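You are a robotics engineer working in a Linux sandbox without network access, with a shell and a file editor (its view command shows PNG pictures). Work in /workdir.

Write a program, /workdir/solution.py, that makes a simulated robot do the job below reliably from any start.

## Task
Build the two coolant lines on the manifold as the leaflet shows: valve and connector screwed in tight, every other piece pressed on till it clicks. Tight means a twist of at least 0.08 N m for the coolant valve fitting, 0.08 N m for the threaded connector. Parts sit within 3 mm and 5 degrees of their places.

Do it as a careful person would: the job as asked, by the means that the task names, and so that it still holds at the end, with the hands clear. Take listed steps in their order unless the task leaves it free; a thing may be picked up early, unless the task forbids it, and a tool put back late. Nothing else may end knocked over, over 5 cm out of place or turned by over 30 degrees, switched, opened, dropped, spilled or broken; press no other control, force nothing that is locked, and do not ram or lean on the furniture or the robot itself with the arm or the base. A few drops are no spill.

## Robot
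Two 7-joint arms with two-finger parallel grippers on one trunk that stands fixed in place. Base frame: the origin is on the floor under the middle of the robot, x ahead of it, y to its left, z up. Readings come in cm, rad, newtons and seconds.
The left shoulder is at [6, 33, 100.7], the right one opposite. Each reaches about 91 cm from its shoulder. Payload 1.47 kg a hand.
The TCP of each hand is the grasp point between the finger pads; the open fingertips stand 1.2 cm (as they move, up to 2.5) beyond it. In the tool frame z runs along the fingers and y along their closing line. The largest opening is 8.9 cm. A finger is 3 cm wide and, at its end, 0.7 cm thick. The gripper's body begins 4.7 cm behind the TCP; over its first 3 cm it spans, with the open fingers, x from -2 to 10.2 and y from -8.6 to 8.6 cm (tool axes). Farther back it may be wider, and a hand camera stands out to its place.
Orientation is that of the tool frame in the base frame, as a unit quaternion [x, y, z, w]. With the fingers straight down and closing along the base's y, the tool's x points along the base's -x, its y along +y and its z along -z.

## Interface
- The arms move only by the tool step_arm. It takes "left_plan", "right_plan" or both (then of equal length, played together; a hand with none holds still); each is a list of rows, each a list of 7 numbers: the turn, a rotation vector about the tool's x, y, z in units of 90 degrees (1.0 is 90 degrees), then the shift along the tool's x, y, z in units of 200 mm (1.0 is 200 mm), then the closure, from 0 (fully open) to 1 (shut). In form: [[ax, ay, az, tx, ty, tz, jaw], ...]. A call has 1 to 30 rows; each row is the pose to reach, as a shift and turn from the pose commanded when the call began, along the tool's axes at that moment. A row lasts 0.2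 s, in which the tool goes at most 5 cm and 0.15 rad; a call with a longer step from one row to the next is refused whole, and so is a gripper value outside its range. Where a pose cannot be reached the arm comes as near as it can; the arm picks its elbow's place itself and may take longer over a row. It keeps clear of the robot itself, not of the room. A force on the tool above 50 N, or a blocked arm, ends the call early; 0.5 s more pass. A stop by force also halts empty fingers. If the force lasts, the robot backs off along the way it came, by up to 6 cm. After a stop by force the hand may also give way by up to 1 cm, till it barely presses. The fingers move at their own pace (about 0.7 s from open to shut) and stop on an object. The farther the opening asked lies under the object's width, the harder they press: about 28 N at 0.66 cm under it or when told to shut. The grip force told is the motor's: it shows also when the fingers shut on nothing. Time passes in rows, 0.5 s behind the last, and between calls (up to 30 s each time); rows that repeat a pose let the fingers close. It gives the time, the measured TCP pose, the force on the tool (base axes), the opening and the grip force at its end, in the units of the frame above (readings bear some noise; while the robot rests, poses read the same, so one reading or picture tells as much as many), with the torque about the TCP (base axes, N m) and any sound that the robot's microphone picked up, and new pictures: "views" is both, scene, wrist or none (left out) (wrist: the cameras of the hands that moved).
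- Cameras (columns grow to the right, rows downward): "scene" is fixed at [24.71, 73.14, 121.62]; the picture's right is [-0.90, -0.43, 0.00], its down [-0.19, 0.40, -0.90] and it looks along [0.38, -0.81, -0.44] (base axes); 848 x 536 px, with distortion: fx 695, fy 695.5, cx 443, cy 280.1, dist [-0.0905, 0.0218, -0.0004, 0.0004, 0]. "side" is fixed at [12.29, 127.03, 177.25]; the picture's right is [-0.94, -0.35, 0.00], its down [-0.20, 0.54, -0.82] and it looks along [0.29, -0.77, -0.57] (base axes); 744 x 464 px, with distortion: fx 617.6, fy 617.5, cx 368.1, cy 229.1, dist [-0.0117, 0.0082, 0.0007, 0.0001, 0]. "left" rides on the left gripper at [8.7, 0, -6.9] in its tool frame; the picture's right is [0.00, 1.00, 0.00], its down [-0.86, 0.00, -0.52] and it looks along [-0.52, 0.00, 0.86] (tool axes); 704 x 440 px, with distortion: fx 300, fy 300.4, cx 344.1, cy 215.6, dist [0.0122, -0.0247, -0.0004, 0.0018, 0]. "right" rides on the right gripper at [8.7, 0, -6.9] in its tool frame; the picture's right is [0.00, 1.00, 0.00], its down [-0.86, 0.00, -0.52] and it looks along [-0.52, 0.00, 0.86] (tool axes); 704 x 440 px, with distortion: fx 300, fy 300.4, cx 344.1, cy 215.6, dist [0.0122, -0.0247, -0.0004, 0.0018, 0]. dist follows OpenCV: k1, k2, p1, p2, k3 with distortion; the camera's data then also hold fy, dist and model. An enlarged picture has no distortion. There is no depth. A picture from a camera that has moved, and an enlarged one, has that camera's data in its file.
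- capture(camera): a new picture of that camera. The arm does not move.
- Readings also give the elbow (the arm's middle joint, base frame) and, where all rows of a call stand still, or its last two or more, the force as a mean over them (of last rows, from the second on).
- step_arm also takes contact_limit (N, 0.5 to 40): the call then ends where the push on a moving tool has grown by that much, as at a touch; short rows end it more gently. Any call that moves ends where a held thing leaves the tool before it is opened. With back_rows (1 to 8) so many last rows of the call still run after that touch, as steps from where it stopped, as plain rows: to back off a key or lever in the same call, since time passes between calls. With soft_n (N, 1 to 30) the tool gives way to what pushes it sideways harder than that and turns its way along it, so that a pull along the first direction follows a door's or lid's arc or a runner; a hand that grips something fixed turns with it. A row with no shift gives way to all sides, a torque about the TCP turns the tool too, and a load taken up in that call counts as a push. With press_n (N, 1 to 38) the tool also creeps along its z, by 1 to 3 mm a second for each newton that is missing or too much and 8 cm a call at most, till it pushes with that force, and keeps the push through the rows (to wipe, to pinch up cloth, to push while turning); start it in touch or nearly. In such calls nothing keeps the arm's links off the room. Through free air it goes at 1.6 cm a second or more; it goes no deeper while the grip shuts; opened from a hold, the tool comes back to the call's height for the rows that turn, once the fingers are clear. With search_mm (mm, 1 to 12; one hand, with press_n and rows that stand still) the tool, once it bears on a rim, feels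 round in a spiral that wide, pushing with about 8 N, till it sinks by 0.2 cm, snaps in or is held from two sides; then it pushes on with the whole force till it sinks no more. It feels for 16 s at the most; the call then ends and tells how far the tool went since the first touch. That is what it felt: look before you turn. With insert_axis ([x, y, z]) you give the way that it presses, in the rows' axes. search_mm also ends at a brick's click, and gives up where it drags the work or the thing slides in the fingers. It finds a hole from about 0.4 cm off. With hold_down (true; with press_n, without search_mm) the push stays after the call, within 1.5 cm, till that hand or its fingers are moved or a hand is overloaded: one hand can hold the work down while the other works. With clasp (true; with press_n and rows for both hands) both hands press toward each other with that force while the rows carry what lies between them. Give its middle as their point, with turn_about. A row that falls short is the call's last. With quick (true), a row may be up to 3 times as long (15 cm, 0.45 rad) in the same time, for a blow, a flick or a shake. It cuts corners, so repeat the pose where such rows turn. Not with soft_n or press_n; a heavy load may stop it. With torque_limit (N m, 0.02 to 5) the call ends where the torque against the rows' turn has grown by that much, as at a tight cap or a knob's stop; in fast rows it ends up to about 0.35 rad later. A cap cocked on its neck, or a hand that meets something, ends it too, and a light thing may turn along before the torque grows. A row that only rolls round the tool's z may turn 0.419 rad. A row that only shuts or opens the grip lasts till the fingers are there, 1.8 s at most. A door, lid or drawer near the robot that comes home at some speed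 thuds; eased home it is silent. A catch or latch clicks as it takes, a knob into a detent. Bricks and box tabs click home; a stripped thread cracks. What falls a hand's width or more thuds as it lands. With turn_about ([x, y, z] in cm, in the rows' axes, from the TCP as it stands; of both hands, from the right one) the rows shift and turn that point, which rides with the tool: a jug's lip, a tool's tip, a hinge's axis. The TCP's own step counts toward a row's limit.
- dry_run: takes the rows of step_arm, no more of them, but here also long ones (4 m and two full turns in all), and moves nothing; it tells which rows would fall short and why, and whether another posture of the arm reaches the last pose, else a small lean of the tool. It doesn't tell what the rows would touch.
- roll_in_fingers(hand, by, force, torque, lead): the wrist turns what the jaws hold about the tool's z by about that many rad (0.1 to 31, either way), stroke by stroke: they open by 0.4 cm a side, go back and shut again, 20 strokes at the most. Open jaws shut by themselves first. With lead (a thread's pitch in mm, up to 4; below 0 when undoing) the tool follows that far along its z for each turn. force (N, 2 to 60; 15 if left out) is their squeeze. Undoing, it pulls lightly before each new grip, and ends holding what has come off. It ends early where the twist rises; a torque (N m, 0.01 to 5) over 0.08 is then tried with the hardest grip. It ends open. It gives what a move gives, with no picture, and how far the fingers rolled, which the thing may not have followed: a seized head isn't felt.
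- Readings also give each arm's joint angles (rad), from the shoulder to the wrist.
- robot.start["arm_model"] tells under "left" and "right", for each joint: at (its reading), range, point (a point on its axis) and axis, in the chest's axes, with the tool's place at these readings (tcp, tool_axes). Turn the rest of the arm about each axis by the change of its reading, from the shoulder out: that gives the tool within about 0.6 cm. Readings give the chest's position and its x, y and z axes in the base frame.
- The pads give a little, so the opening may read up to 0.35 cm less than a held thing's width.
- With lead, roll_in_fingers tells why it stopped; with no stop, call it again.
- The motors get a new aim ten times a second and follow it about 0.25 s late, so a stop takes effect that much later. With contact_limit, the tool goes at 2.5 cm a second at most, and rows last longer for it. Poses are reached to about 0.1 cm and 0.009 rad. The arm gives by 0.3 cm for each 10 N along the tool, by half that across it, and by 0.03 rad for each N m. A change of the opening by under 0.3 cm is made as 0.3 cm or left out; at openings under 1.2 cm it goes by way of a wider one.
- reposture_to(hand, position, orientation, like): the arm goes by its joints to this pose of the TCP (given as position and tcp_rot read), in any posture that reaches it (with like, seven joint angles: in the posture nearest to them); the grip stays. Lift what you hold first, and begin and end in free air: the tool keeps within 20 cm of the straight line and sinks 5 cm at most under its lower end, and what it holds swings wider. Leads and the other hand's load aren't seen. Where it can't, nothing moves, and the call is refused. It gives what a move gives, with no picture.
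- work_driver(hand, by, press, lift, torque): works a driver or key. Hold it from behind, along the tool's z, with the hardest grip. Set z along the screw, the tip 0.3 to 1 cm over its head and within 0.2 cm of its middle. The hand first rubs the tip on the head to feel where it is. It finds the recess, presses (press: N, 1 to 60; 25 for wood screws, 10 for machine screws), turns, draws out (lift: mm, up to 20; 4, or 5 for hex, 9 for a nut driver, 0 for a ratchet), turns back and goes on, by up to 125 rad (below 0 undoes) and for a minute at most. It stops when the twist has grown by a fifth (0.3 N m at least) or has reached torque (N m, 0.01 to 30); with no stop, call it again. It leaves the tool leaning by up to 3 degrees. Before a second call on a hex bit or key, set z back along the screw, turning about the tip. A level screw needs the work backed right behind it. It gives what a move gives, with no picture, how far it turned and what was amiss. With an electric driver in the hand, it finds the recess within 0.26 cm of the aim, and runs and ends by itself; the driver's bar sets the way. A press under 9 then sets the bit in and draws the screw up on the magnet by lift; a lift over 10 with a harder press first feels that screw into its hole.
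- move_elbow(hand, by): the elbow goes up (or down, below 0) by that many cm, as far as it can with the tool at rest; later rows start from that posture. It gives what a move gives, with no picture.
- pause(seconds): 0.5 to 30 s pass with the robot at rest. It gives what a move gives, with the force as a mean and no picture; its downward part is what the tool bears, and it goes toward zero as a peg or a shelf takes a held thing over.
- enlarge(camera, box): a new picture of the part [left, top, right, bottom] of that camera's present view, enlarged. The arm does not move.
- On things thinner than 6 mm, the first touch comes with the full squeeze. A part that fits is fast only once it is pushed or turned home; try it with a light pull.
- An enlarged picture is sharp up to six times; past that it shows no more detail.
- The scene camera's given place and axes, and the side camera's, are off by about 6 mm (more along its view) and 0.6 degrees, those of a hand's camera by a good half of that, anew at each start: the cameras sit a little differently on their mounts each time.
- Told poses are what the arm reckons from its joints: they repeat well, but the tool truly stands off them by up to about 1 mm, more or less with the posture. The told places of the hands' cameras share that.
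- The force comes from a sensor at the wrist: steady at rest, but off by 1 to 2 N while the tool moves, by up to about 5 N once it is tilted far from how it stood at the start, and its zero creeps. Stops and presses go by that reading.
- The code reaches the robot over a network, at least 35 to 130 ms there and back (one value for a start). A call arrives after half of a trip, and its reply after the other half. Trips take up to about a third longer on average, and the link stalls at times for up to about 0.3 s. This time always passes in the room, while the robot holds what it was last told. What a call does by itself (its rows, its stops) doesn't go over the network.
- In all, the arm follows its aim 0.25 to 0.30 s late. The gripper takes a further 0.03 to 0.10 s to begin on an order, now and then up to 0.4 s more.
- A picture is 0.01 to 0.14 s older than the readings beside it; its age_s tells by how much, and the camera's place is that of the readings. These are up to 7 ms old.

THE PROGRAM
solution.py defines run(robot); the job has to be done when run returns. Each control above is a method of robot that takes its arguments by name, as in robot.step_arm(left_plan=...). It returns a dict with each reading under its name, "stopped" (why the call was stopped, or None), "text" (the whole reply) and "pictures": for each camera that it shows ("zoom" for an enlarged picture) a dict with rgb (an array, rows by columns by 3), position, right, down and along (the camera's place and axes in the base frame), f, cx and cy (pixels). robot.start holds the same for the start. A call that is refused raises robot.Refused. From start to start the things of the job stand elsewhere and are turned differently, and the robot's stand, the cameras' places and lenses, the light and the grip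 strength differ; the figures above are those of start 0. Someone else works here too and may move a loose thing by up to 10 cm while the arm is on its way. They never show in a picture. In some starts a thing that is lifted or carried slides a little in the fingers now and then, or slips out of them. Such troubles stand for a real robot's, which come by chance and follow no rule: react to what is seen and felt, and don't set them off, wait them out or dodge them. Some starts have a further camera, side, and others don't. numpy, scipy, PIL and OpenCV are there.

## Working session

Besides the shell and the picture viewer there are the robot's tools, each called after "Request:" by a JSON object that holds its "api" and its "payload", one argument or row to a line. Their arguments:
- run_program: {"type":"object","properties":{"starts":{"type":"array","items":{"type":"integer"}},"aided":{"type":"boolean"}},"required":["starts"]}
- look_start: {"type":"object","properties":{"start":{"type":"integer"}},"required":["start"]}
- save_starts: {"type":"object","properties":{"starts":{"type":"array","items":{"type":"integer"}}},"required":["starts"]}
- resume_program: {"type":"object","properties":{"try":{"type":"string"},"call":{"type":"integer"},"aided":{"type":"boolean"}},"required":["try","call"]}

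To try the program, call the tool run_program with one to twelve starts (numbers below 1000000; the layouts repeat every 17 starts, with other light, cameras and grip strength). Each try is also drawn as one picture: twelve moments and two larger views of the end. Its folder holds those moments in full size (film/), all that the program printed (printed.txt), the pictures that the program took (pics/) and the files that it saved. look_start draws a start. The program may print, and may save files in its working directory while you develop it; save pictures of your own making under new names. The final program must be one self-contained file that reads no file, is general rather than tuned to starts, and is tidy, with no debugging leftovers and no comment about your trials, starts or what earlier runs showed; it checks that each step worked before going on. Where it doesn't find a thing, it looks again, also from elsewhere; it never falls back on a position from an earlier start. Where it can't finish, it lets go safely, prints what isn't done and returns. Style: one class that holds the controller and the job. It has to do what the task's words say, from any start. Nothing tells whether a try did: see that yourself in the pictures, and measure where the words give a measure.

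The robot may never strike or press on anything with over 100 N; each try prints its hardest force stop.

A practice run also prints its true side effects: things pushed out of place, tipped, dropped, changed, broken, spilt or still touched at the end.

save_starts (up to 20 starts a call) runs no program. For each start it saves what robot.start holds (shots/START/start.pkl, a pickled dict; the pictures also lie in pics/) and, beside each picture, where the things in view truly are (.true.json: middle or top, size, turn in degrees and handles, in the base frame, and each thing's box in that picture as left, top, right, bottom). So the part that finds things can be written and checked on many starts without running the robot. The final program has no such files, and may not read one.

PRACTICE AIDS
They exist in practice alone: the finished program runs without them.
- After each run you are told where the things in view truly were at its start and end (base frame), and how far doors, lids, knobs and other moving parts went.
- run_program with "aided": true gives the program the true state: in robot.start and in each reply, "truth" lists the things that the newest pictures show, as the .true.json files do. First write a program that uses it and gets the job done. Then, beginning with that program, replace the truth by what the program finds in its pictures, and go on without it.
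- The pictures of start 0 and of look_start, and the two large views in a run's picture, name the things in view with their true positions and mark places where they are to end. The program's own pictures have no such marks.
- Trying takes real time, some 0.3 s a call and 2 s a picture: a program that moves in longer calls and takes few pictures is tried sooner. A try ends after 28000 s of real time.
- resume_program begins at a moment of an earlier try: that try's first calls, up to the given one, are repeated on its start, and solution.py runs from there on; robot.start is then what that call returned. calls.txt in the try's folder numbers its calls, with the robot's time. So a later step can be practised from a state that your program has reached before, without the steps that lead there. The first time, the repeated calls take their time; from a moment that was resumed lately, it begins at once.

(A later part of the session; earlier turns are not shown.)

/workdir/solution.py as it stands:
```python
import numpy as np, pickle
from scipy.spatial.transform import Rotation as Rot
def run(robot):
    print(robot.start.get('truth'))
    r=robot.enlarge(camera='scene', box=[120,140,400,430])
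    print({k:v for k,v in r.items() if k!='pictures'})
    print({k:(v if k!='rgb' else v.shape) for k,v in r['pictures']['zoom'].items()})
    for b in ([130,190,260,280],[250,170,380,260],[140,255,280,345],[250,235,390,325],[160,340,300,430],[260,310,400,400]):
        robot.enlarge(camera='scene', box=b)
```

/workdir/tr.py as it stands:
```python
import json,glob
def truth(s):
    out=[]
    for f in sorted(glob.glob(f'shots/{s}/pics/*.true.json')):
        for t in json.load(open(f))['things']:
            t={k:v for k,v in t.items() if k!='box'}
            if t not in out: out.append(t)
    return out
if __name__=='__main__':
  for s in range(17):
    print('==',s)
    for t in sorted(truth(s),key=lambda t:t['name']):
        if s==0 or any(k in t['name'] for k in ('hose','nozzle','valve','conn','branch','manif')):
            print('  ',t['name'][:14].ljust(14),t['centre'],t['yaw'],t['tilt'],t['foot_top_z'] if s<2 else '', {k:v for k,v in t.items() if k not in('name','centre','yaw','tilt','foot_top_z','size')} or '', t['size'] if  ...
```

Request:
{"api": "run_program", "payload": {
  "starts": [15],
  "aided": true
}}

```text
start 15: the program ran to its end; ended at 0 s after 7 calls; force stops 0; side effects: none; picture: runs/003_start15/film.png
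truly, at the start (base frame, cm): coolant valve fitting middle [73.4, 8.6, 72.9], turned 13.0 degrees; threaded connector middle [57.6, 6.1, 73.0], turned -122.0 degrees; short hose piece middle [60.2, 15.2, 73.0], turned 141.0 degrees; two-way branch middle [71.5, -3.6, 72.9], turned 104.0 degrees; round nozzle middle [76.7, 12.8, 72.8], turned -167.0 degrees; round nozzle middle [75.0, -26.6, 72.8], turned 41.0 degrees; long hose piece middle [64.6, -4.8, 73.0], turned -135.0 degrees; flat nozzle middle [61.3, 6.0, 72.8], turned 95.0 degrees; knurled chuck nut middle [63.2, 41.7, 74.3], turned -90.0 degrees; hose board middle [67.0, -17.3, 73.0], turned -90.0 degrees; hose board middle [67.0, 27.7, 73.0], turned -90.0 degrees; depth stop middle [69.8, 41.7, 74.5], turned -90.0 degrees; spares box middle [67.0, -32.8, 74.2], turned 4.0 degrees; chuck parts board middle [69.0, 41.7, 73.2], turned -90.0 degrees; long steel blank middle [75.6, 41.7, 77.2], turned -90.0 degrees
truly, at the end (base frame, cm): coolant valve fitting middle [73.4, 8.6, 72.9], turned 13.0 degrees; threaded connector middle [57.6, 6.1, 73.0], turned -122.0 degrees; short hose piece middle [60.2, 15.2, 73.0], turned 141.0 degrees; two-way branch middle [71.5, -3.6, 72.9], turned 104.0 degrees; round nozzle middle [76.7, 12.8, 72.8], turned -167.0 degrees; round nozzle middle [75.0, -26.6, 72.8], turned 41.0 degrees; long hose piece middle [64.6, -4.8, 73.0], turned -135.0 degrees; flat nozzle middle [61.3, 6.0, 72.8], turned 95.0 degrees; knurled chuck nut middle [63.2, 41.7, 74.3], turned -90.0 degrees; hose board middle [67.0, -17.3, 73.0], turned -90.0 degrees; hose board middle [67.0, 27.7, 73.0], turned -90.0 degrees; depth stop middle [69.8, 41.7, 74.5], turned -90.0 degrees; spares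 box middle [67.0, -32.8, 74.2], turned 4.0 degrees; chuck parts board middle [69.0, 41.7, 73.2], turned -90.0 degrees; long steel blank middle [75.6, 41.7, 77.2], turned -90.0 degrees
': -90.0, 'tilt': 0, 'foot_top_z': [73.0, 81.5]}]
{'stopped': None, 'text': '1.82 times; it has an f, cx and cy of its own', '1.82 times; it has an f, cx and cy of its own': '', 'truth': [{'name': 'coolant valve fitting', 'centre': [73.4, 8.6, 72.9], 'size': [2.2, 3.2, 5.4], 'yaw': 13.0, 'tilt': 90, 'foot_top_z': [71.5, 74.4]}, {'name': 'threaded connector', 'centre': [57.6, 6.1, 73.0], 'size': [2.2, 1.9, 3.6], 'yaw': -122.0, 'tilt': 90, 'foot_top_z': [72.0, 73.9]}, {'name': 'short hose piece', 'centre': [60.2, 15.2, 73.0], 'size': [2.0, 2.0, 4.3], 'yaw': 141.0, 'tilt': 91, 'foot_top_z': [72.0, 74.1]}, {'name': 'two-way branch', 'centre': [71.5, -3.6, 72.9], 'size': [5.5, 2.0, 4.5], 'yaw': 104.0, 'tilt': 95, 'foot_top_z': [71.7, 74.1]}, {'name': 'round nozzle', 'centre': [76.7, 12.8, 72.8], 'size': [2.0, 2.0, 3.2], 'yaw': -167.0, 'tilt': 106, 'foot_top_z': [71.1, 74.4]}, {'name': 'round nozzle', 'centre': [75.0, -26.6, 72.8], 'size': [2.0, 2.0, 3.2], 'yaw': 41.0, 'tilt': 106, 'foot_top_z': [71.1, 74.4]}, {'name': 'long hose piece', 'centre': [64.6, -4.8, 73.0], 'size': [2.0, 2.0, 7.7], 'yaw': -135.0, 'tilt': 90, 'foot_top_z': [71.7, 74.2]}, {'name': 'flat nozzle', 'centre': [61.3, 6.0, 72.8], 'size': [3.4, 2.0, 3.6], 'yaw': 95.0, 'tilt': 105, 'foot_top_z': [71.3, 74.2]}, {'name': 'knurled chuck nut', 'centre': [63.2, 41.7, 74.3], 'size': [4.2, 4.2, 2.6], 'yaw': -90.0, 'tilt': 0, 'foot_top_z': [73.0, 75.6]}, {'name': 'hose board', 'centre': [67.0, -17.3, 73.0], 'size': [13.2, 15.0, 2.1], 'yaw': -90.0, 'tilt': 0, 'foot_top_z': [72.0, 74.1]}, {'name': 'hose board', 'centre': [67.0, 27.7, 73.0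], 'size': [13.2, 15.0, 2.1], 'yaw': -90.0, 'tilt': 0, 'foot_top_z': [72.0, 74.1]}, {'name': 'depth stop', 'centre': [69.8, 41.7, 74.5], 'size': [1.7, 1.7, 3.0], 'yaw': -90.0, 'tilt': 0, 'foot_top_z': [73.0, 76.0]}, {'name': 'spares box', 'centre': [67.0, -32.8, 74.2], 'size': [10.0, 6.5, 4.5], 'yaw': 4.0, 'tilt': 0, 'foot_top_z': [72.0, 76.5]}, {'name': 'chuck parts board', 'centre': [69.0, 41.7, 73.2], 'size': [7.2, 19.0, 2.5], 'yaw': -90.0, 'tilt': 0, 'foot_top_z': [72.0, 74.5]}, {'name': 'long steel blank', 'centre': [75.6, 41.7, 77.2], 'size': [1.2, 1.2, 8.5], 'yaw': -90.0, 'tilt': 0, 'foot_top_z': [73.0, 81.5]}]}
{'position': array([ 20.73,  69.  , 106.9 ]), 'right': array([-0.8433, -0.5375,  0.    ]), 'down': array([-0.1214,  0.1904, -0.9742]), 'along': array([ 0.5236, -0.8215, -0.2258]), 'f': 1264.0, 'cx': 763.9, 'cy': 260.3, 'age_s': 0.041, 'rgb': (540, 848, 3)}
```

```bash
cd /workdir; ls -R runs/003_start15; cat runs/003_start15/calls.txt; python3 -c "
import cv2,glob,numpy as np
fs=sorted(glob.glob('runs/003_start15/pics/*zoom*.png'))
ims=[cv2.resize(cv2.imread(f),(848,540)) for f in fs[1:]]
cv2.imwrite('v/a.png',np.vstack([np.hstack(ims[2*i:2*i+2]) for i in range(3)]))
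"
```

```text
runs/003_start15:
calls.txt
film
film.png
pics
printed.txt
solution.py

runs/003_start15/film:
00_0s.png
01_0s.png
02_0s.png
03_0s.png
04_0s.png
05_0s.png
06_0s.png
07_0s.png
08_0s.png
09_0s.png
10_0s.png
11_0s.png

runs/003_start15/pics:
000_left.json
000_left.png
000_right.json
000_right.png
000_scene.json
000_scene.png
000_side.json
000_side.png
001_zoom.json
001_zoom.png
002_zoom.json
002_zoom.png
003_zoom.json
003_zoom.png
004_zoom.json
004_zoom.png
005_zoom.json
005_zoom.png
006_zoom.json
006_zoom.png
007_zoom.json
007_zoom.png
1 0.1 s enlarge
2 0.2 s enlarge
3 0.2 s enlarge
4 0.3 s enlarge
5 0.3 s enlarge
6 0.4 s enlarge
7 0.5 s enlarge
```

View /workdir/v/a.png

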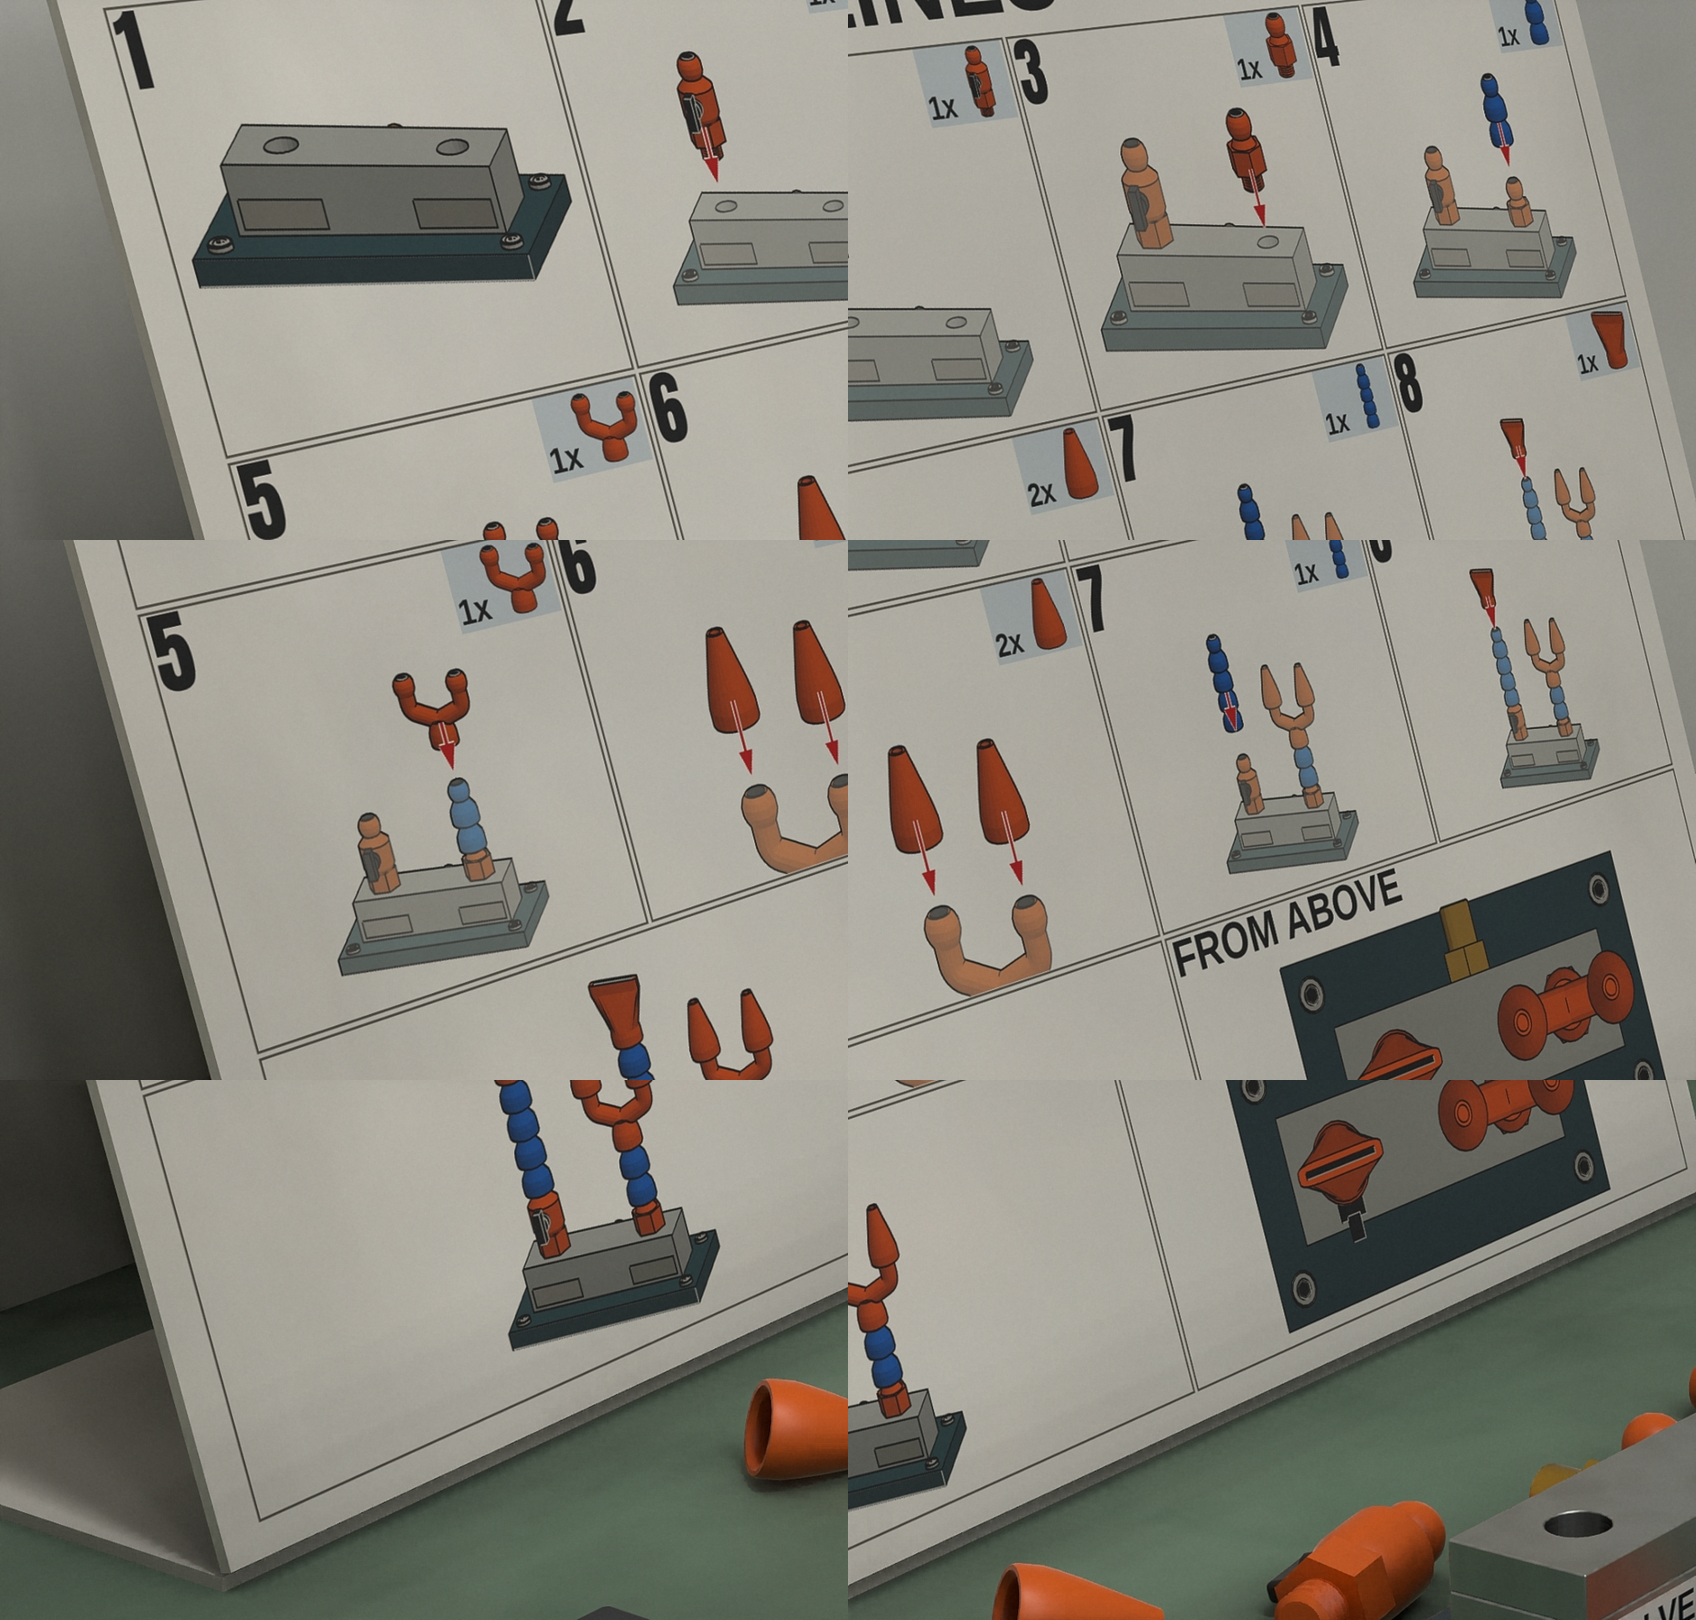

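```bash
cd /workdir
cat > xlib.py <<'E'
import numpy as np, pickle, cv2, time
from scipy.spatial.transform import Rotation as Rot
np.set_printoptions(precision=3, suppress=True, linewidth=150)
DOWN=np.array([[-1.,0,0],[0,1,0],[0,0,-1]])
def Rz(a): return Rot.from_euler('z',a,degrees=True).as_matrix()
def Ry(a): return Rot.from_euler('y',a,degrees=True).as_matrix()
def Rx(a): return Rot.from_euler('x',a,degrees=True).as_matrix()
class X:
    def __init__(s,robot):
        s.r=robot; s.st=dict(robot.start); s.log=[]
        s.jaw={h:float(np.clip(1-s.st[h+'_gripper_width']/8.9,0,1)) for h in('left','right')}
        for h in s.jaw:
            if s.st[h+'_gripper_force']>10: s.jaw[h]=1.
    def up(s,r):
        s.st.update(r); return r
    def pose(s,h): return np.array(s.st[h+'_position']),Rot.from_quat(s.st[h+'_tcp_rot']).as_matrix()
    def show(s,h,tag=''):
        st=s.st; print(tag,'t',st['clock'],'p',st[h+'_position'],'F',st[h+'_ft_force'],'T',st[h+'_ft_torque'],'w',st[h+'_gripper_width'],st[h+'_gripper_force'],st['stopped'] or '',s.extra())
    def extra(s):
        return [l for l in s.st['text'].split('\n') if not l.startswith(('left_','right_','clock','chest'))] or ''
    def go(s,h,p=None,R=None,jaw=None,step=3.,astep=.12,hold=0,**kw):
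        if jaw is not None: s.jaw[h]=jaw
        while True:
            p0,R0=s.pose(h)
            if p is None: p=p0
            if R is None: R=R0
            d=R0.T@(np.array(p)-p0); w=Rot.from_matrix(R0.T@R).as_rotvec()
            n=max(1,int(np.ceil(max(np.linalg.norm(d)/step,np.linalg.norm(w)/astep))))
            rows=[[*(w*i/n/(np.pi/2)),*(d*i/n/20),s.jaw[h]] for i in range(1,min(n,30)+1)]
            rows=(rows+[rows[-1]]*hold)[:30]
            r=s.up(s.r.step_arm(**{h+'_plan':[[float(v) for v in x] for x in rows]},**kw))
            if r['stopped']: print('STOP',r['stopped'])
            if n<=30 or r['stopped']: return r
    def grip(s,h,w,**kw):
        s.jaw[h]=float(np.clip(1-w/8.9,0,1))
        return s.up(s.r.step_arm(**{h+'_plan':[[0,0,0,0,0,0,s.jaw[h]]]*2},**kw))
    def keep(s,pic,tag):
        d=dict(pic); d['tag']=tag; d['st']={k:v for k,v in s.st.items() if k not in('pictures','text','arm_model')}
        s.log.append(d); pickle.dump(s.log,open('log.pkl','wb')); return pic
    def cap(s,c,tag=''):
        return s.keep(s.r.capture(camera=c)['pictures'][c],(c,tag))
    def zoom(s,c,P,rad,tag=''):
        pic=s.r.start['pictures'][c]
        if c in('left','right'):
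            p,R=s.pose(c); C=p+R@[8.7,0,-6.9]; A=np.array([R@[0,1,0],R@[-.856,0,-.517],R@[-.517,0,.856]])
        else: C=pic['position']; A=np.array([pic['right'],pic['down'],pic['along']])
        q=A@(np.array(P)-C); u=pic['cx']+pic['f']*q[0]/q[2]; v=pic['cy']+pic['f']*q[1]/q[2]; k=pic['f']*rad/q[2]
        H,W=pic['rgb'].shape[:2]
        b=[int(max(0,u-k*1.6)),int(max(0,v-k)),int(min(W,u+k*1.6)),int(min(H,v+k))]
        return s.keep(s.r.enlarge(camera=c,box=b)['pictures']['zoom'],(c,tag))
E
cat > e1.py <<'E'
def run(robot):
    x=X(robot)
    x.go('right',[42,-30,100])
    h='left'
    T={'valve':[52.1,17,72.9],'flat':[54.9,10.9,72.8],'round':[60,14.8,72.8],'branch':[63.4,23.3,73.9],'long':[74.7,11.9,73],'conn':[61.8,-3.1,73],'short':[60.2,-6.9,73],'manif':[62,5,75]}
    for k,P in T.items():
        R=DOWN@Ry(31) if False else DOWN
        if k=='long': p=np.array([70,11.9,84.])
        else: p=np.array([P[0]+6,P[1],84.])
        x.go(h,p,R); x.show(h,k)
        x.zoom(h,P,{'long':5,'manif':6}.get(k,3.3),k)
    x.go(h,[64,27,86]); x.cap(h,'board')
    x.go(h,[45,25,95])
    for w in (8.9,6,4,2,0):
        x.grip(h,w); x.show(h,w); x.cap(h,'w%g'%w)
        x.zoom('scene',[45,25,100],11,'w%g'%w)
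E
cat xlib.py e1.py > solution.py
```

```text
(no output)
```

Request:
{"api": "run_program", "payload": {
  "starts": [0]
}}

```text
start 0: the program ran to its end; ended at 27 s after 35 calls; force stops 0; side effects: none; picture: runs/004_start0/film.png
truly, at the start (base frame, cm): coolant valve fitting middle [52.1, 17.0, 72.9], turned -149.0 degrees; threaded connector middle [61.8, -3.1, 73.0], turned 103.0 degrees; short hose piece middle [60.2, -6.9, 73.0], turned 15.0 degrees; two-way branch middle [63.4, 23.3, 73.9], turned 179.0 degrees; round nozzle middle [68.2, 15.7, 72.8], turned -95.0 degrees; round nozzle middle [60.0, 14.8, 72.8], turned 27.0 degrees; long hose piece middle [74.7, 11.9, 73.0], turned 12.0 degrees; flat nozzle middle [54.9, 10.9, 72.8], turned -21.0 degrees; hose board middle [62.0, -17.3, 73.0], turned -90.0 degrees; hose board middle [64.1, 27.7, 73.0], turned -92.0 degrees; knurled chuck nut middle [58.2, 41.7, 74.3], turned -90.0 degrees; spares box middle [62.0, -32.8, 74.2], turned 4.0 degrees; depth stop middle [64.8, 41.7, 74.5], turned -90.0 degrees; chuck parts board middle [64.0, 41.7, 73.2], turned -90.0 degrees; long steel blank middle [70.6, 41.7, 77.2], turned -90.0 degrees; spares box middle [63.0, -41.8, 74.2], turned -3.0 degrees
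truly, at the end (base frame, cm): coolant valve fitting middle [52.1, 17.0, 72.9], turned -149.0 degrees; threaded connector middle [61.8, -3.1, 73.0], turned 103.0 degrees; short hose piece middle [60.2, -6.9, 73.0], turned 15.0 degrees; two-way branch middle [63.4, 23.3, 73.9], turned 179.0 degrees; round nozzle middle [68.2, 15.7, 72.8], turned -95.0 degrees; round nozzle middle [60.0, 14.8, 72.8], turned 27.0 degrees; long hose piece middle [74.7, 11.9, 73.0], turned 12.0 degrees; flat nozzle middle [54.9, 10.9, 72.8], turned -21.0 degrees; knurled chuck nut middle [58.2, 41.7, 74.3], turned -90.0 degrees; hose board middle [64.1, 27.7, 73.0], turned -92.0 degrees; spares box middle [62.0, -32.8, 74.2], turned 4.0 degrees; depth stop middle [64.8, 41.7, 74.5], turned -90.0 degrees; chuck parts board middle [64.0, 41.7, 73.2], turned -90.0 degrees; spares box middle [63.0, -41.8, 74.2], turned -3.0 degrees; long steel blank middle [70.6, 41.7, 77.2], turned -90.0 degrees; hose board middle [62.0, -17.3, 73.0], turned -90.0 degrees
valve t 4.5 p [58.1, 16.99, 83.94] F [-0.3, -0.2, -0.2] T [0.04, -0.06, 0.0] w 8.88 0.0  ["left joints allow a turn about the tool's z of: [0.0, -6.283]"]
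flat t 5.8 p [60.91, 10.89, 84.05] F [0.6, 0.3, 0.2] T [-0.03, 0.08, 0.0] w 8.88 0.1  ["left joints allow a turn about the tool's z of: [0.175, -6.283]"]
round t 7.2 p [66.03, 14.9, 83.98] F [0.2, 0.1, 0.1] T [0.0, 0.02, 0.0] w 8.88 0.2  ["left joints allow a turn about the tool's z of: [0.0, -6.283]"]
branch t 8.7 p [69.29, 23.16, 84.05] F [0.3, -0.4, 0.3] T [0.04, 0.04, 0.01] w 8.88 0.0  ["left joints allow a turn about the tool's z of: [0.0, -6.283]"]
long t 10.2 p [70.03, 12.09, 83.91] F [0.5, 0.2, 0.0] T [-0.03, 0.06, 0.0] w 8.88 0.1  ["left joints allow a turn about the tool's z of: [0.175, -6.283]"]
conn t 12.2 p [67.83, -3.19, 84.11] F [0.1, 0.4, -0.3] T [-0.07, 0.02, 0.0] w 8.88 0.1  ["left joints allow a turn about the tool's z of: [0.524, -5.76]"]
short t 13.6 p [66.06, -6.82, 83.92] F [0.3, 0.4, 0.1] T [-0.06, 0.06, 0.0] w 8.88 0.2  ["left joints allow a turn about the tool's z of: [0.0, 0.0]"]
manif t 15.2 p [68.12, 4.92, 84.01] F [0.5, 0.5, 0.0] T [-0.06, 0.08, 0.0] w 8.88 0.0  ["left joints allow a turn about the tool's z of: [0.349, -6.109]"]
8.9 t 21.2 p [45.03, 24.93, 95.01] F [0.0, 0.4, 0.0] T [-0.07, 0.0, 0.0] w 8.88 0.0  ["left joints allow a turn about the tool's z of: [0.175, -6.109]"]
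6 t 22.6 p [45.04, 24.93, 95.01] F [0.0, 0.3, 0.0] T [-0.05, 0.0, 0.0] w 6.0 0.0  ["left joints allow a turn about the tool's z of: [0.175, -6.109]"]
4 t 24.1 p [45.03, 24.93, 95.01] F [0.0, 0.3, 0.0] T [-0.04, 0.0, 0.0] w 4.0 0.0  ["left joints allow a turn about the tool's z of: [0.175, -6.109]"]
2 t 25.6 p [45.04, 24.93, 95.01] F [-0.1, 0.4, 0.0] T [-0.06, -0.02, 0.0] w 1.99 0.1  ["left joints allow a turn about the tool's z of: [0.175, -6.109]"]
0 t 27.0 p [45.03, 24.93, 95.01] F [-0.2, 0.3, -0.1] T [-0.04, -0.03, 0.0] w 0.0 22.7  ["left joints allow a turn about the tool's z of: [0.175, -6.109]"]
```

```bash
cd /workdir; ls runs/004_start0 ; cat > mont.py <<'E'
import cv2,numpy as np,pickle,sys
def mont(ims,cols=2,w=704,out='v/a.png',labels=None):
    h=max(int(i.shape[0]*w/i.shape[1]) for i in ims); L=[]
    for k,i in enumerate(ims):
        r=cv2.resize(i,(w,int(i.shape[0]*w/i.shape[1])),interpolation=cv2.INTER_AREA); c=np.zeros((h,w,3),np.uint8); c[:r.shape[0]]=r
        if labels: cv2.putText(c,str(labels[k]),(5,18),0,.55,(0,255,255),1,cv2.LINE_AA)
        L.append(c)
    while len(L)%cols: L.append(L[0]*0)
    cv2.imwrite(out,np.vstack([np.hstack(L[i:i+cols]) for i in range(0,len(L),cols)]))
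def load(run):
    import glob
    return pickle.load(open(glob.glob(f'runs/{int(run):03d}_*/log.pkl')[0],'rb'))
if __name__=='__main__':
    L=load(sys.argv[1]); idx=eval(sys.argv[2]) if len(sys.argv)>2 and sys.argv[2]!='all' else range(len(L))
    mont([L[i]['rgb'][:,:,::-1] for i in idx],int(sys.argv[3]) if len(sys.argv)>3 else 2,int(sys.argv[4]) if len(sys.argv)>4 else 704,labels=[(i,L[i]['tag']) for i in idx])
E
python3 mont.py 4 'range(8)'
```

```text
calls.txt
film
film.png
log.pkl
pics
printed.txt
solution.py
```

View /workdir/v/a.png

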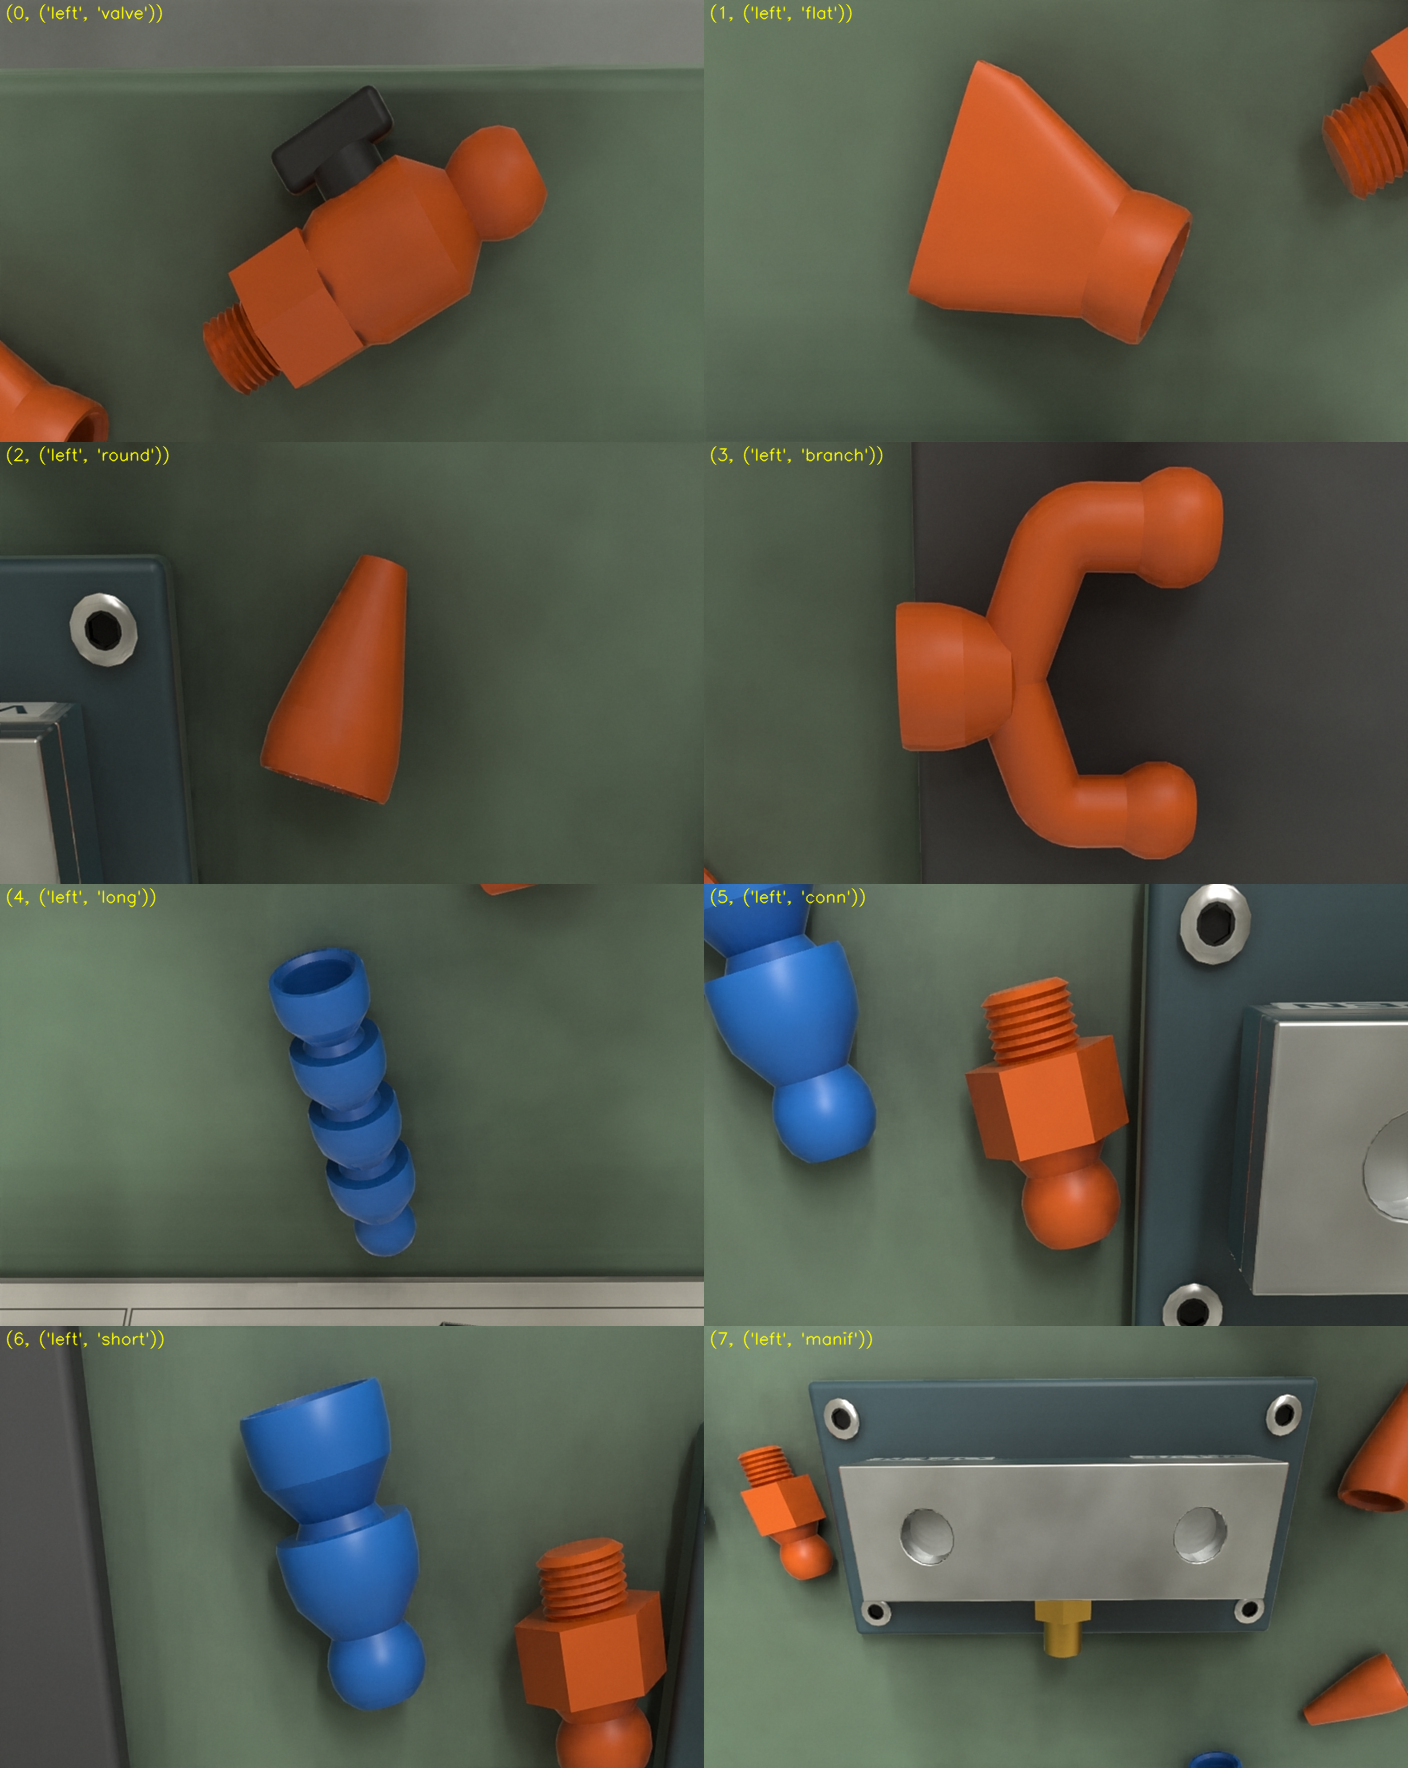

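```bash
cd /workdir; python3 mont.py 4 '[8,9,10,13,14,15,16,17,18]' 3 560
```

```text
(no output)
```

View /workdir/v/a.png

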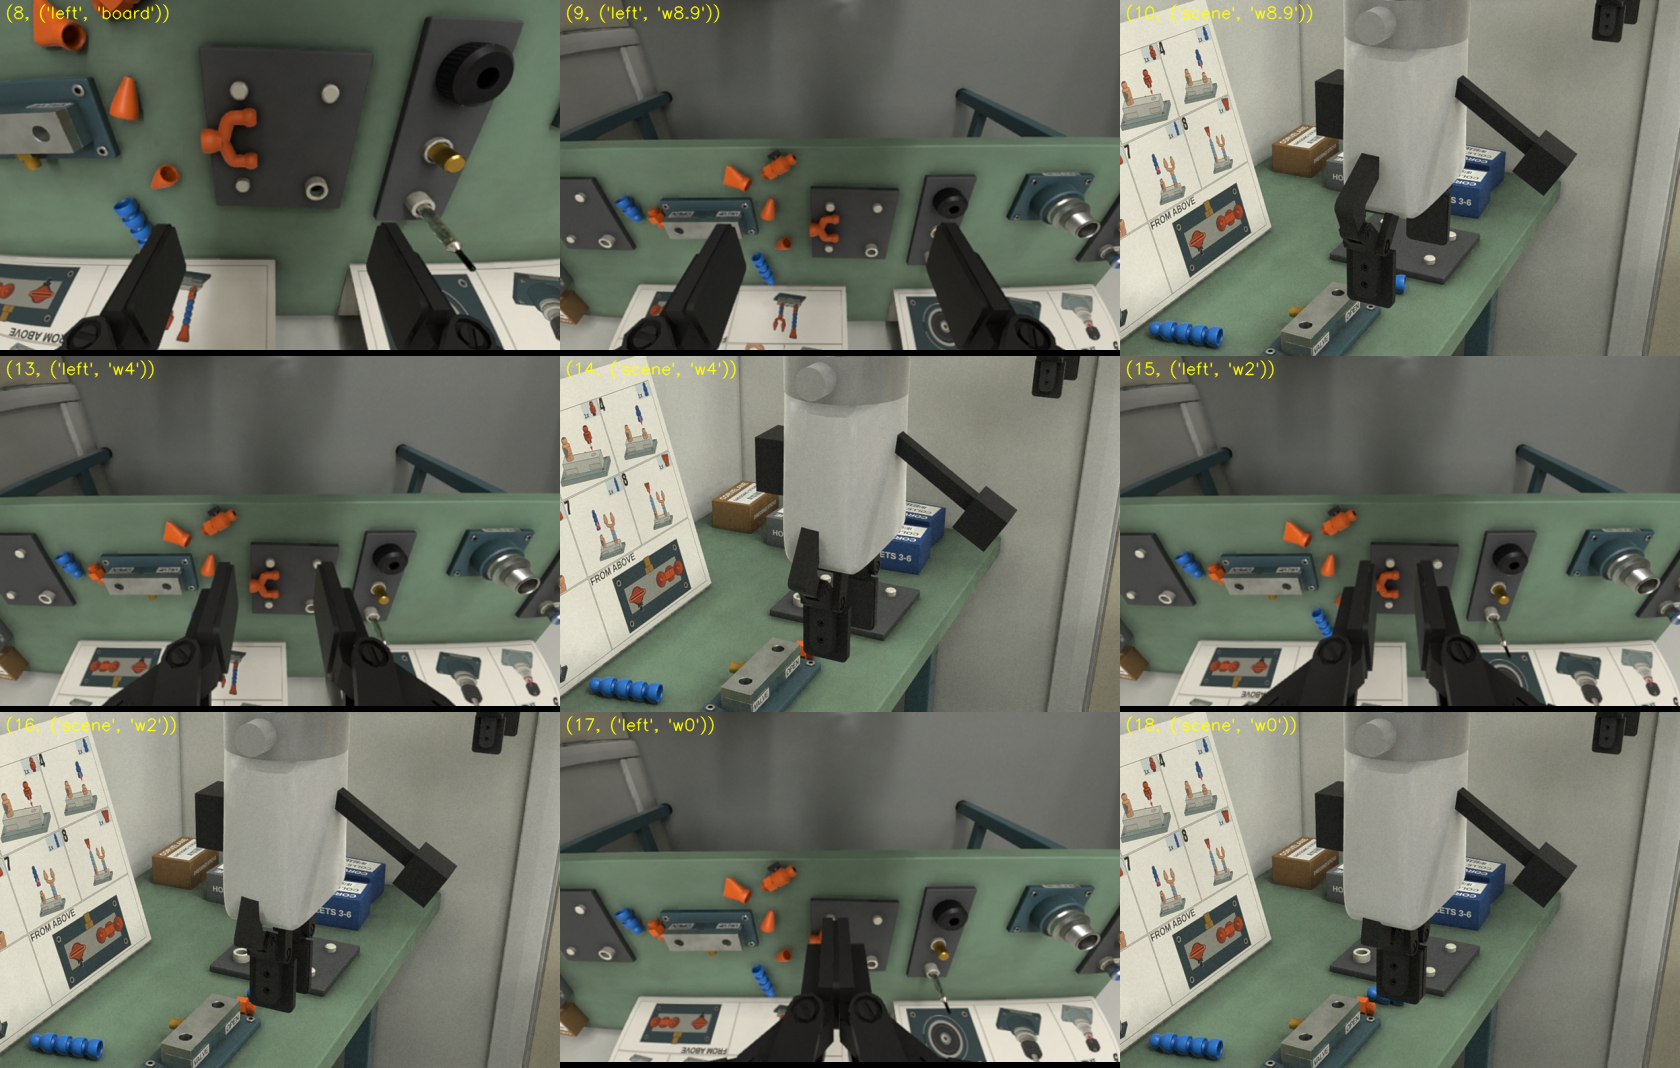

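```bash
cd /workdir; cat > rect.py <<'E'
import cv2,numpy as np
def proj(pic,P):
    A=np.array([pic['right'],pic['down'],pic['along']]); q=(np.asarray(P)-pic['position'])@A.T
    x=q[...,0]/q[...,2]; y=q[...,1]/q[...,2]
    if 'dist' in pic:
        k1,k2,p1,p2,k3=pic['dist']; r=x*x+y*y; g=1+k1*r+k2*r*r+k3*r**3
        x,y=x*g+2*p1*x*y+p2*(r+2*x*x),y*g+p1*(r+2*y*y)+2*p2*x*y
    return np.stack([pic['cx']+pic['f']*x,pic['cy']+pic.get('fy',pic['f'])*y],-1)
def rect(pic,O,U,V,ur,vr,s=100,grid=.5):
    u=np.arange(ur[0]*s,ur[1]*s)/s; v=np.arange(vr[1]*s,vr[0]*s,-1)/s
    P=np.array(O)+u[None,:,None]*np.array(U)+v[:,None,None]*np.array(V)
    m=proj(pic,P).astype(np.float32)
    im=cv2.remap(np.ascontiguousarray(pic['rgb'][:,:,::-1]),m[...,0],m[...,1],cv2.INTER_LINEAR)
    o=im.copy()
    if grid:
      for a in np.arange(np.ceil(ur[0]/grid)*grid,ur[1],grid):
        x=int(round((a-ur[0])*s)); cv2.line(o,(x,0),(x,im.shape[0]),(255,255,255),1)
      for a in np.arange(np.ceil(vr[0]/grid)*grid,vr[1],grid):
        y=int(round((vr[1]-a)*s)); cv2.line(o,(0,y),(im.shape[1],y),(255,255,255),1)
      im=cv2.addWeighted(im,.7,o,.3,0)
      for a in range(int(np.ceil(ur[0])),int(ur[1])+1): cv2.putText(im,str(a),(int((a-ur[0])*s)+2,im.shape[0]-4),0,.45,(0,255,255),1)
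      for a in range(int(np.ceil(vr[0])),int(vr[1])+1): cv2.putText(im,str(a),(2,int((vr[1]-a)*s)-2),0,.45,(0,255,255),1)
    return im
E
cat > e2.py <<'E'
def run(robot):
    x=X(robot)
    # gripper shape, seen by the other hand
    x.go('left',[48,14,104],DOWN@Rz(0)); x.grip('left',2)
    def look(C,P):
        al=np.array(P,float)-C; al/=np.linalg.norm(al); rt=np.cross(al,[0,0,1]); rt/=np.linalg.norm(rt); dn=np.cross(al,rt)
        R=np.array([rt,dn,al]).T@np.array([[0,1,0],[-.856,0,-.517],[-.517,0,.856]])
        R=Rot.from_matrix(R).as_matrix(); return np.array(C)-R@[8.7,0,-6.9],R
    p,R=look(np.array([48,-20,112.]),[48,14,108])
    r=robot.reposture_to(hand='right',position=p.tolist(),orientation=Rot.from_matrix(R).as_quat().tolist()); x.up(r); x.show('right'); print(r['text'])
    x.zoom('right',[48,14,113],14,'side'); x.zoom('right',[48,14,105.5],5,'side'); x.cap('right','side')
    x.go('left',None,DOWN@Rz(-90)); x.show('left')
    x.zoom('right',[48,14,113],14,'front')
    for w in (2,3.2,5.5,8.9,0):
        x.grip('left',w); x.zoom('right',[48,14,106],5.5,'front%g'%w)
    print(robot.dry_run(left_plan=[[0,0,0,-3,0,0,0]])['text'])
    x.go('right',[40,-35,108])
    x.grip('left',8.9)
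    x.go('left',[48,14,100],DOWN)
    h='left'
    T={'valve':([52.1,17,72.9],0),'flat':([54.9,10.9,72.8],0),'round':([60,14.8,72.8],0),'branch':([63.4,23.3,73.9],0),'conn':([61.8,-3.1,73],0),'short':([60.2,-6.9,73],0),'manif':([63,5,75],0),'board':([64.1,27.7,73],0)}
    for k,(P,a) in T.items():
        R=DOWN@Ry(15); C=np.array(P)+[0,0,24]
        x.go(h,C-R@[8.7,0,-6.9],R)
        x.zoom(h,P,{'board':9,'manif':5.5}.get(k,3.3),k)
    for k,P in (('manif',[63,5,75]),('board',[64.1,27.7,73])):
        R=DOWN@Ry(-25); p=np.array(P)+[-12,0,10]
        x.go(h,p,R); x.zoom(h,P,5,k)
E
cat xlib.py e2.py > solution.py
```

```text
(no output)
```

Request:
{"api": "run_program", "payload": {
  "starts": [0]
}}

```text
start 0: the program crashed; ended at 3 s after 3 calls; force stops 0; side effects: none; picture: runs/005_start0/film.png
truly, at the start (base frame, cm): coolant valve fitting middle [52.1, 17.0, 72.9], turned -149.0 degrees; threaded connector middle [61.8, -3.1, 73.0], turned 103.0 degrees; short hose piece middle [60.2, -6.9, 73.0], turned 15.0 degrees; two-way branch middle [63.4, 23.3, 73.9], turned 179.0 degrees; round nozzle middle [68.2, 15.7, 72.8], turned -95.0 degrees; round nozzle middle [60.0, 14.8, 72.8], turned 27.0 degrees; long hose piece middle [74.7, 11.9, 73.0], turned 12.0 degrees; flat nozzle middle [54.9, 10.9, 72.8], turned -21.0 degrees; hose board middle [62.0, -17.3, 73.0], turned -90.0 degrees; hose board middle [64.1, 27.7, 73.0], turned -92.0 degrees; knurled chuck nut middle [58.2, 41.7, 74.3], turned -90.0 degrees; spares box middle [62.0, -32.8, 74.2], turned 4.0 degrees; depth stop middle [64.8, 41.7, 74.5], turned -90.0 degrees; chuck parts board middle [64.0, 41.7, 73.2], turned -90.0 degrees; long steel blank middle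 [70.6, 41.7, 77.2], turned -90.0 degrees; spares box middle [63.0, -41.8, 74.2], turned -3.0 degrees
truly, at the end (base frame, cm): coolant valve fitting middle [52.1, 17.0, 72.9], turned -149.0 degrees; threaded connector middle [61.8, -3.1, 73.0], turned 103.0 degrees; short hose piece middle [60.2, -6.9, 73.0], turned 15.0 degrees; two-way branch middle [63.4, 23.3, 73.9], turned 179.0 degrees; round nozzle middle [68.2, 15.7, 72.8], turned -95.0 degrees; round nozzle middle [60.0, 14.8, 72.8], turned 27.0 degrees; long hose piece middle [74.7, 11.9, 73.0], turned 12.0 degrees; flat nozzle middle [54.9, 10.9, 72.8], turned -21.0 degrees; hose board middle [62.0, -17.3, 73.0], turned -90.0 degrees; spares box middle [62.0, -32.8, 74.2], turned 4.0 degrees; hose board middle [64.1, 27.7, 73.0], turned -92.0 degrees; knurled chuck nut middle [58.2, 41.7, 74.3], turned -90.0 degrees; spares box middle [63.0, -41.8, 74.2], turned -3.0 degrees; coolant line leaflet middle [86.4, 6.0, 86.7], turned -90.0 degrees; depth stop middle [64.8, 41.7, 74.5], turned -90.0 degrees; spares box middle [75.0, -33.3, 74.2], turned -2.0 degrees
Traceback (most recent call last):
  File "solution.py", line 60, in run
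    r=robot.reposture_to(hand='right',position=p.tolist(),orientation=Rot.from_matrix(R).as_quat().tolist()); x.up(r); x.show('right'); print(r['text'])
Refused: it found no way there; nothing moved
```

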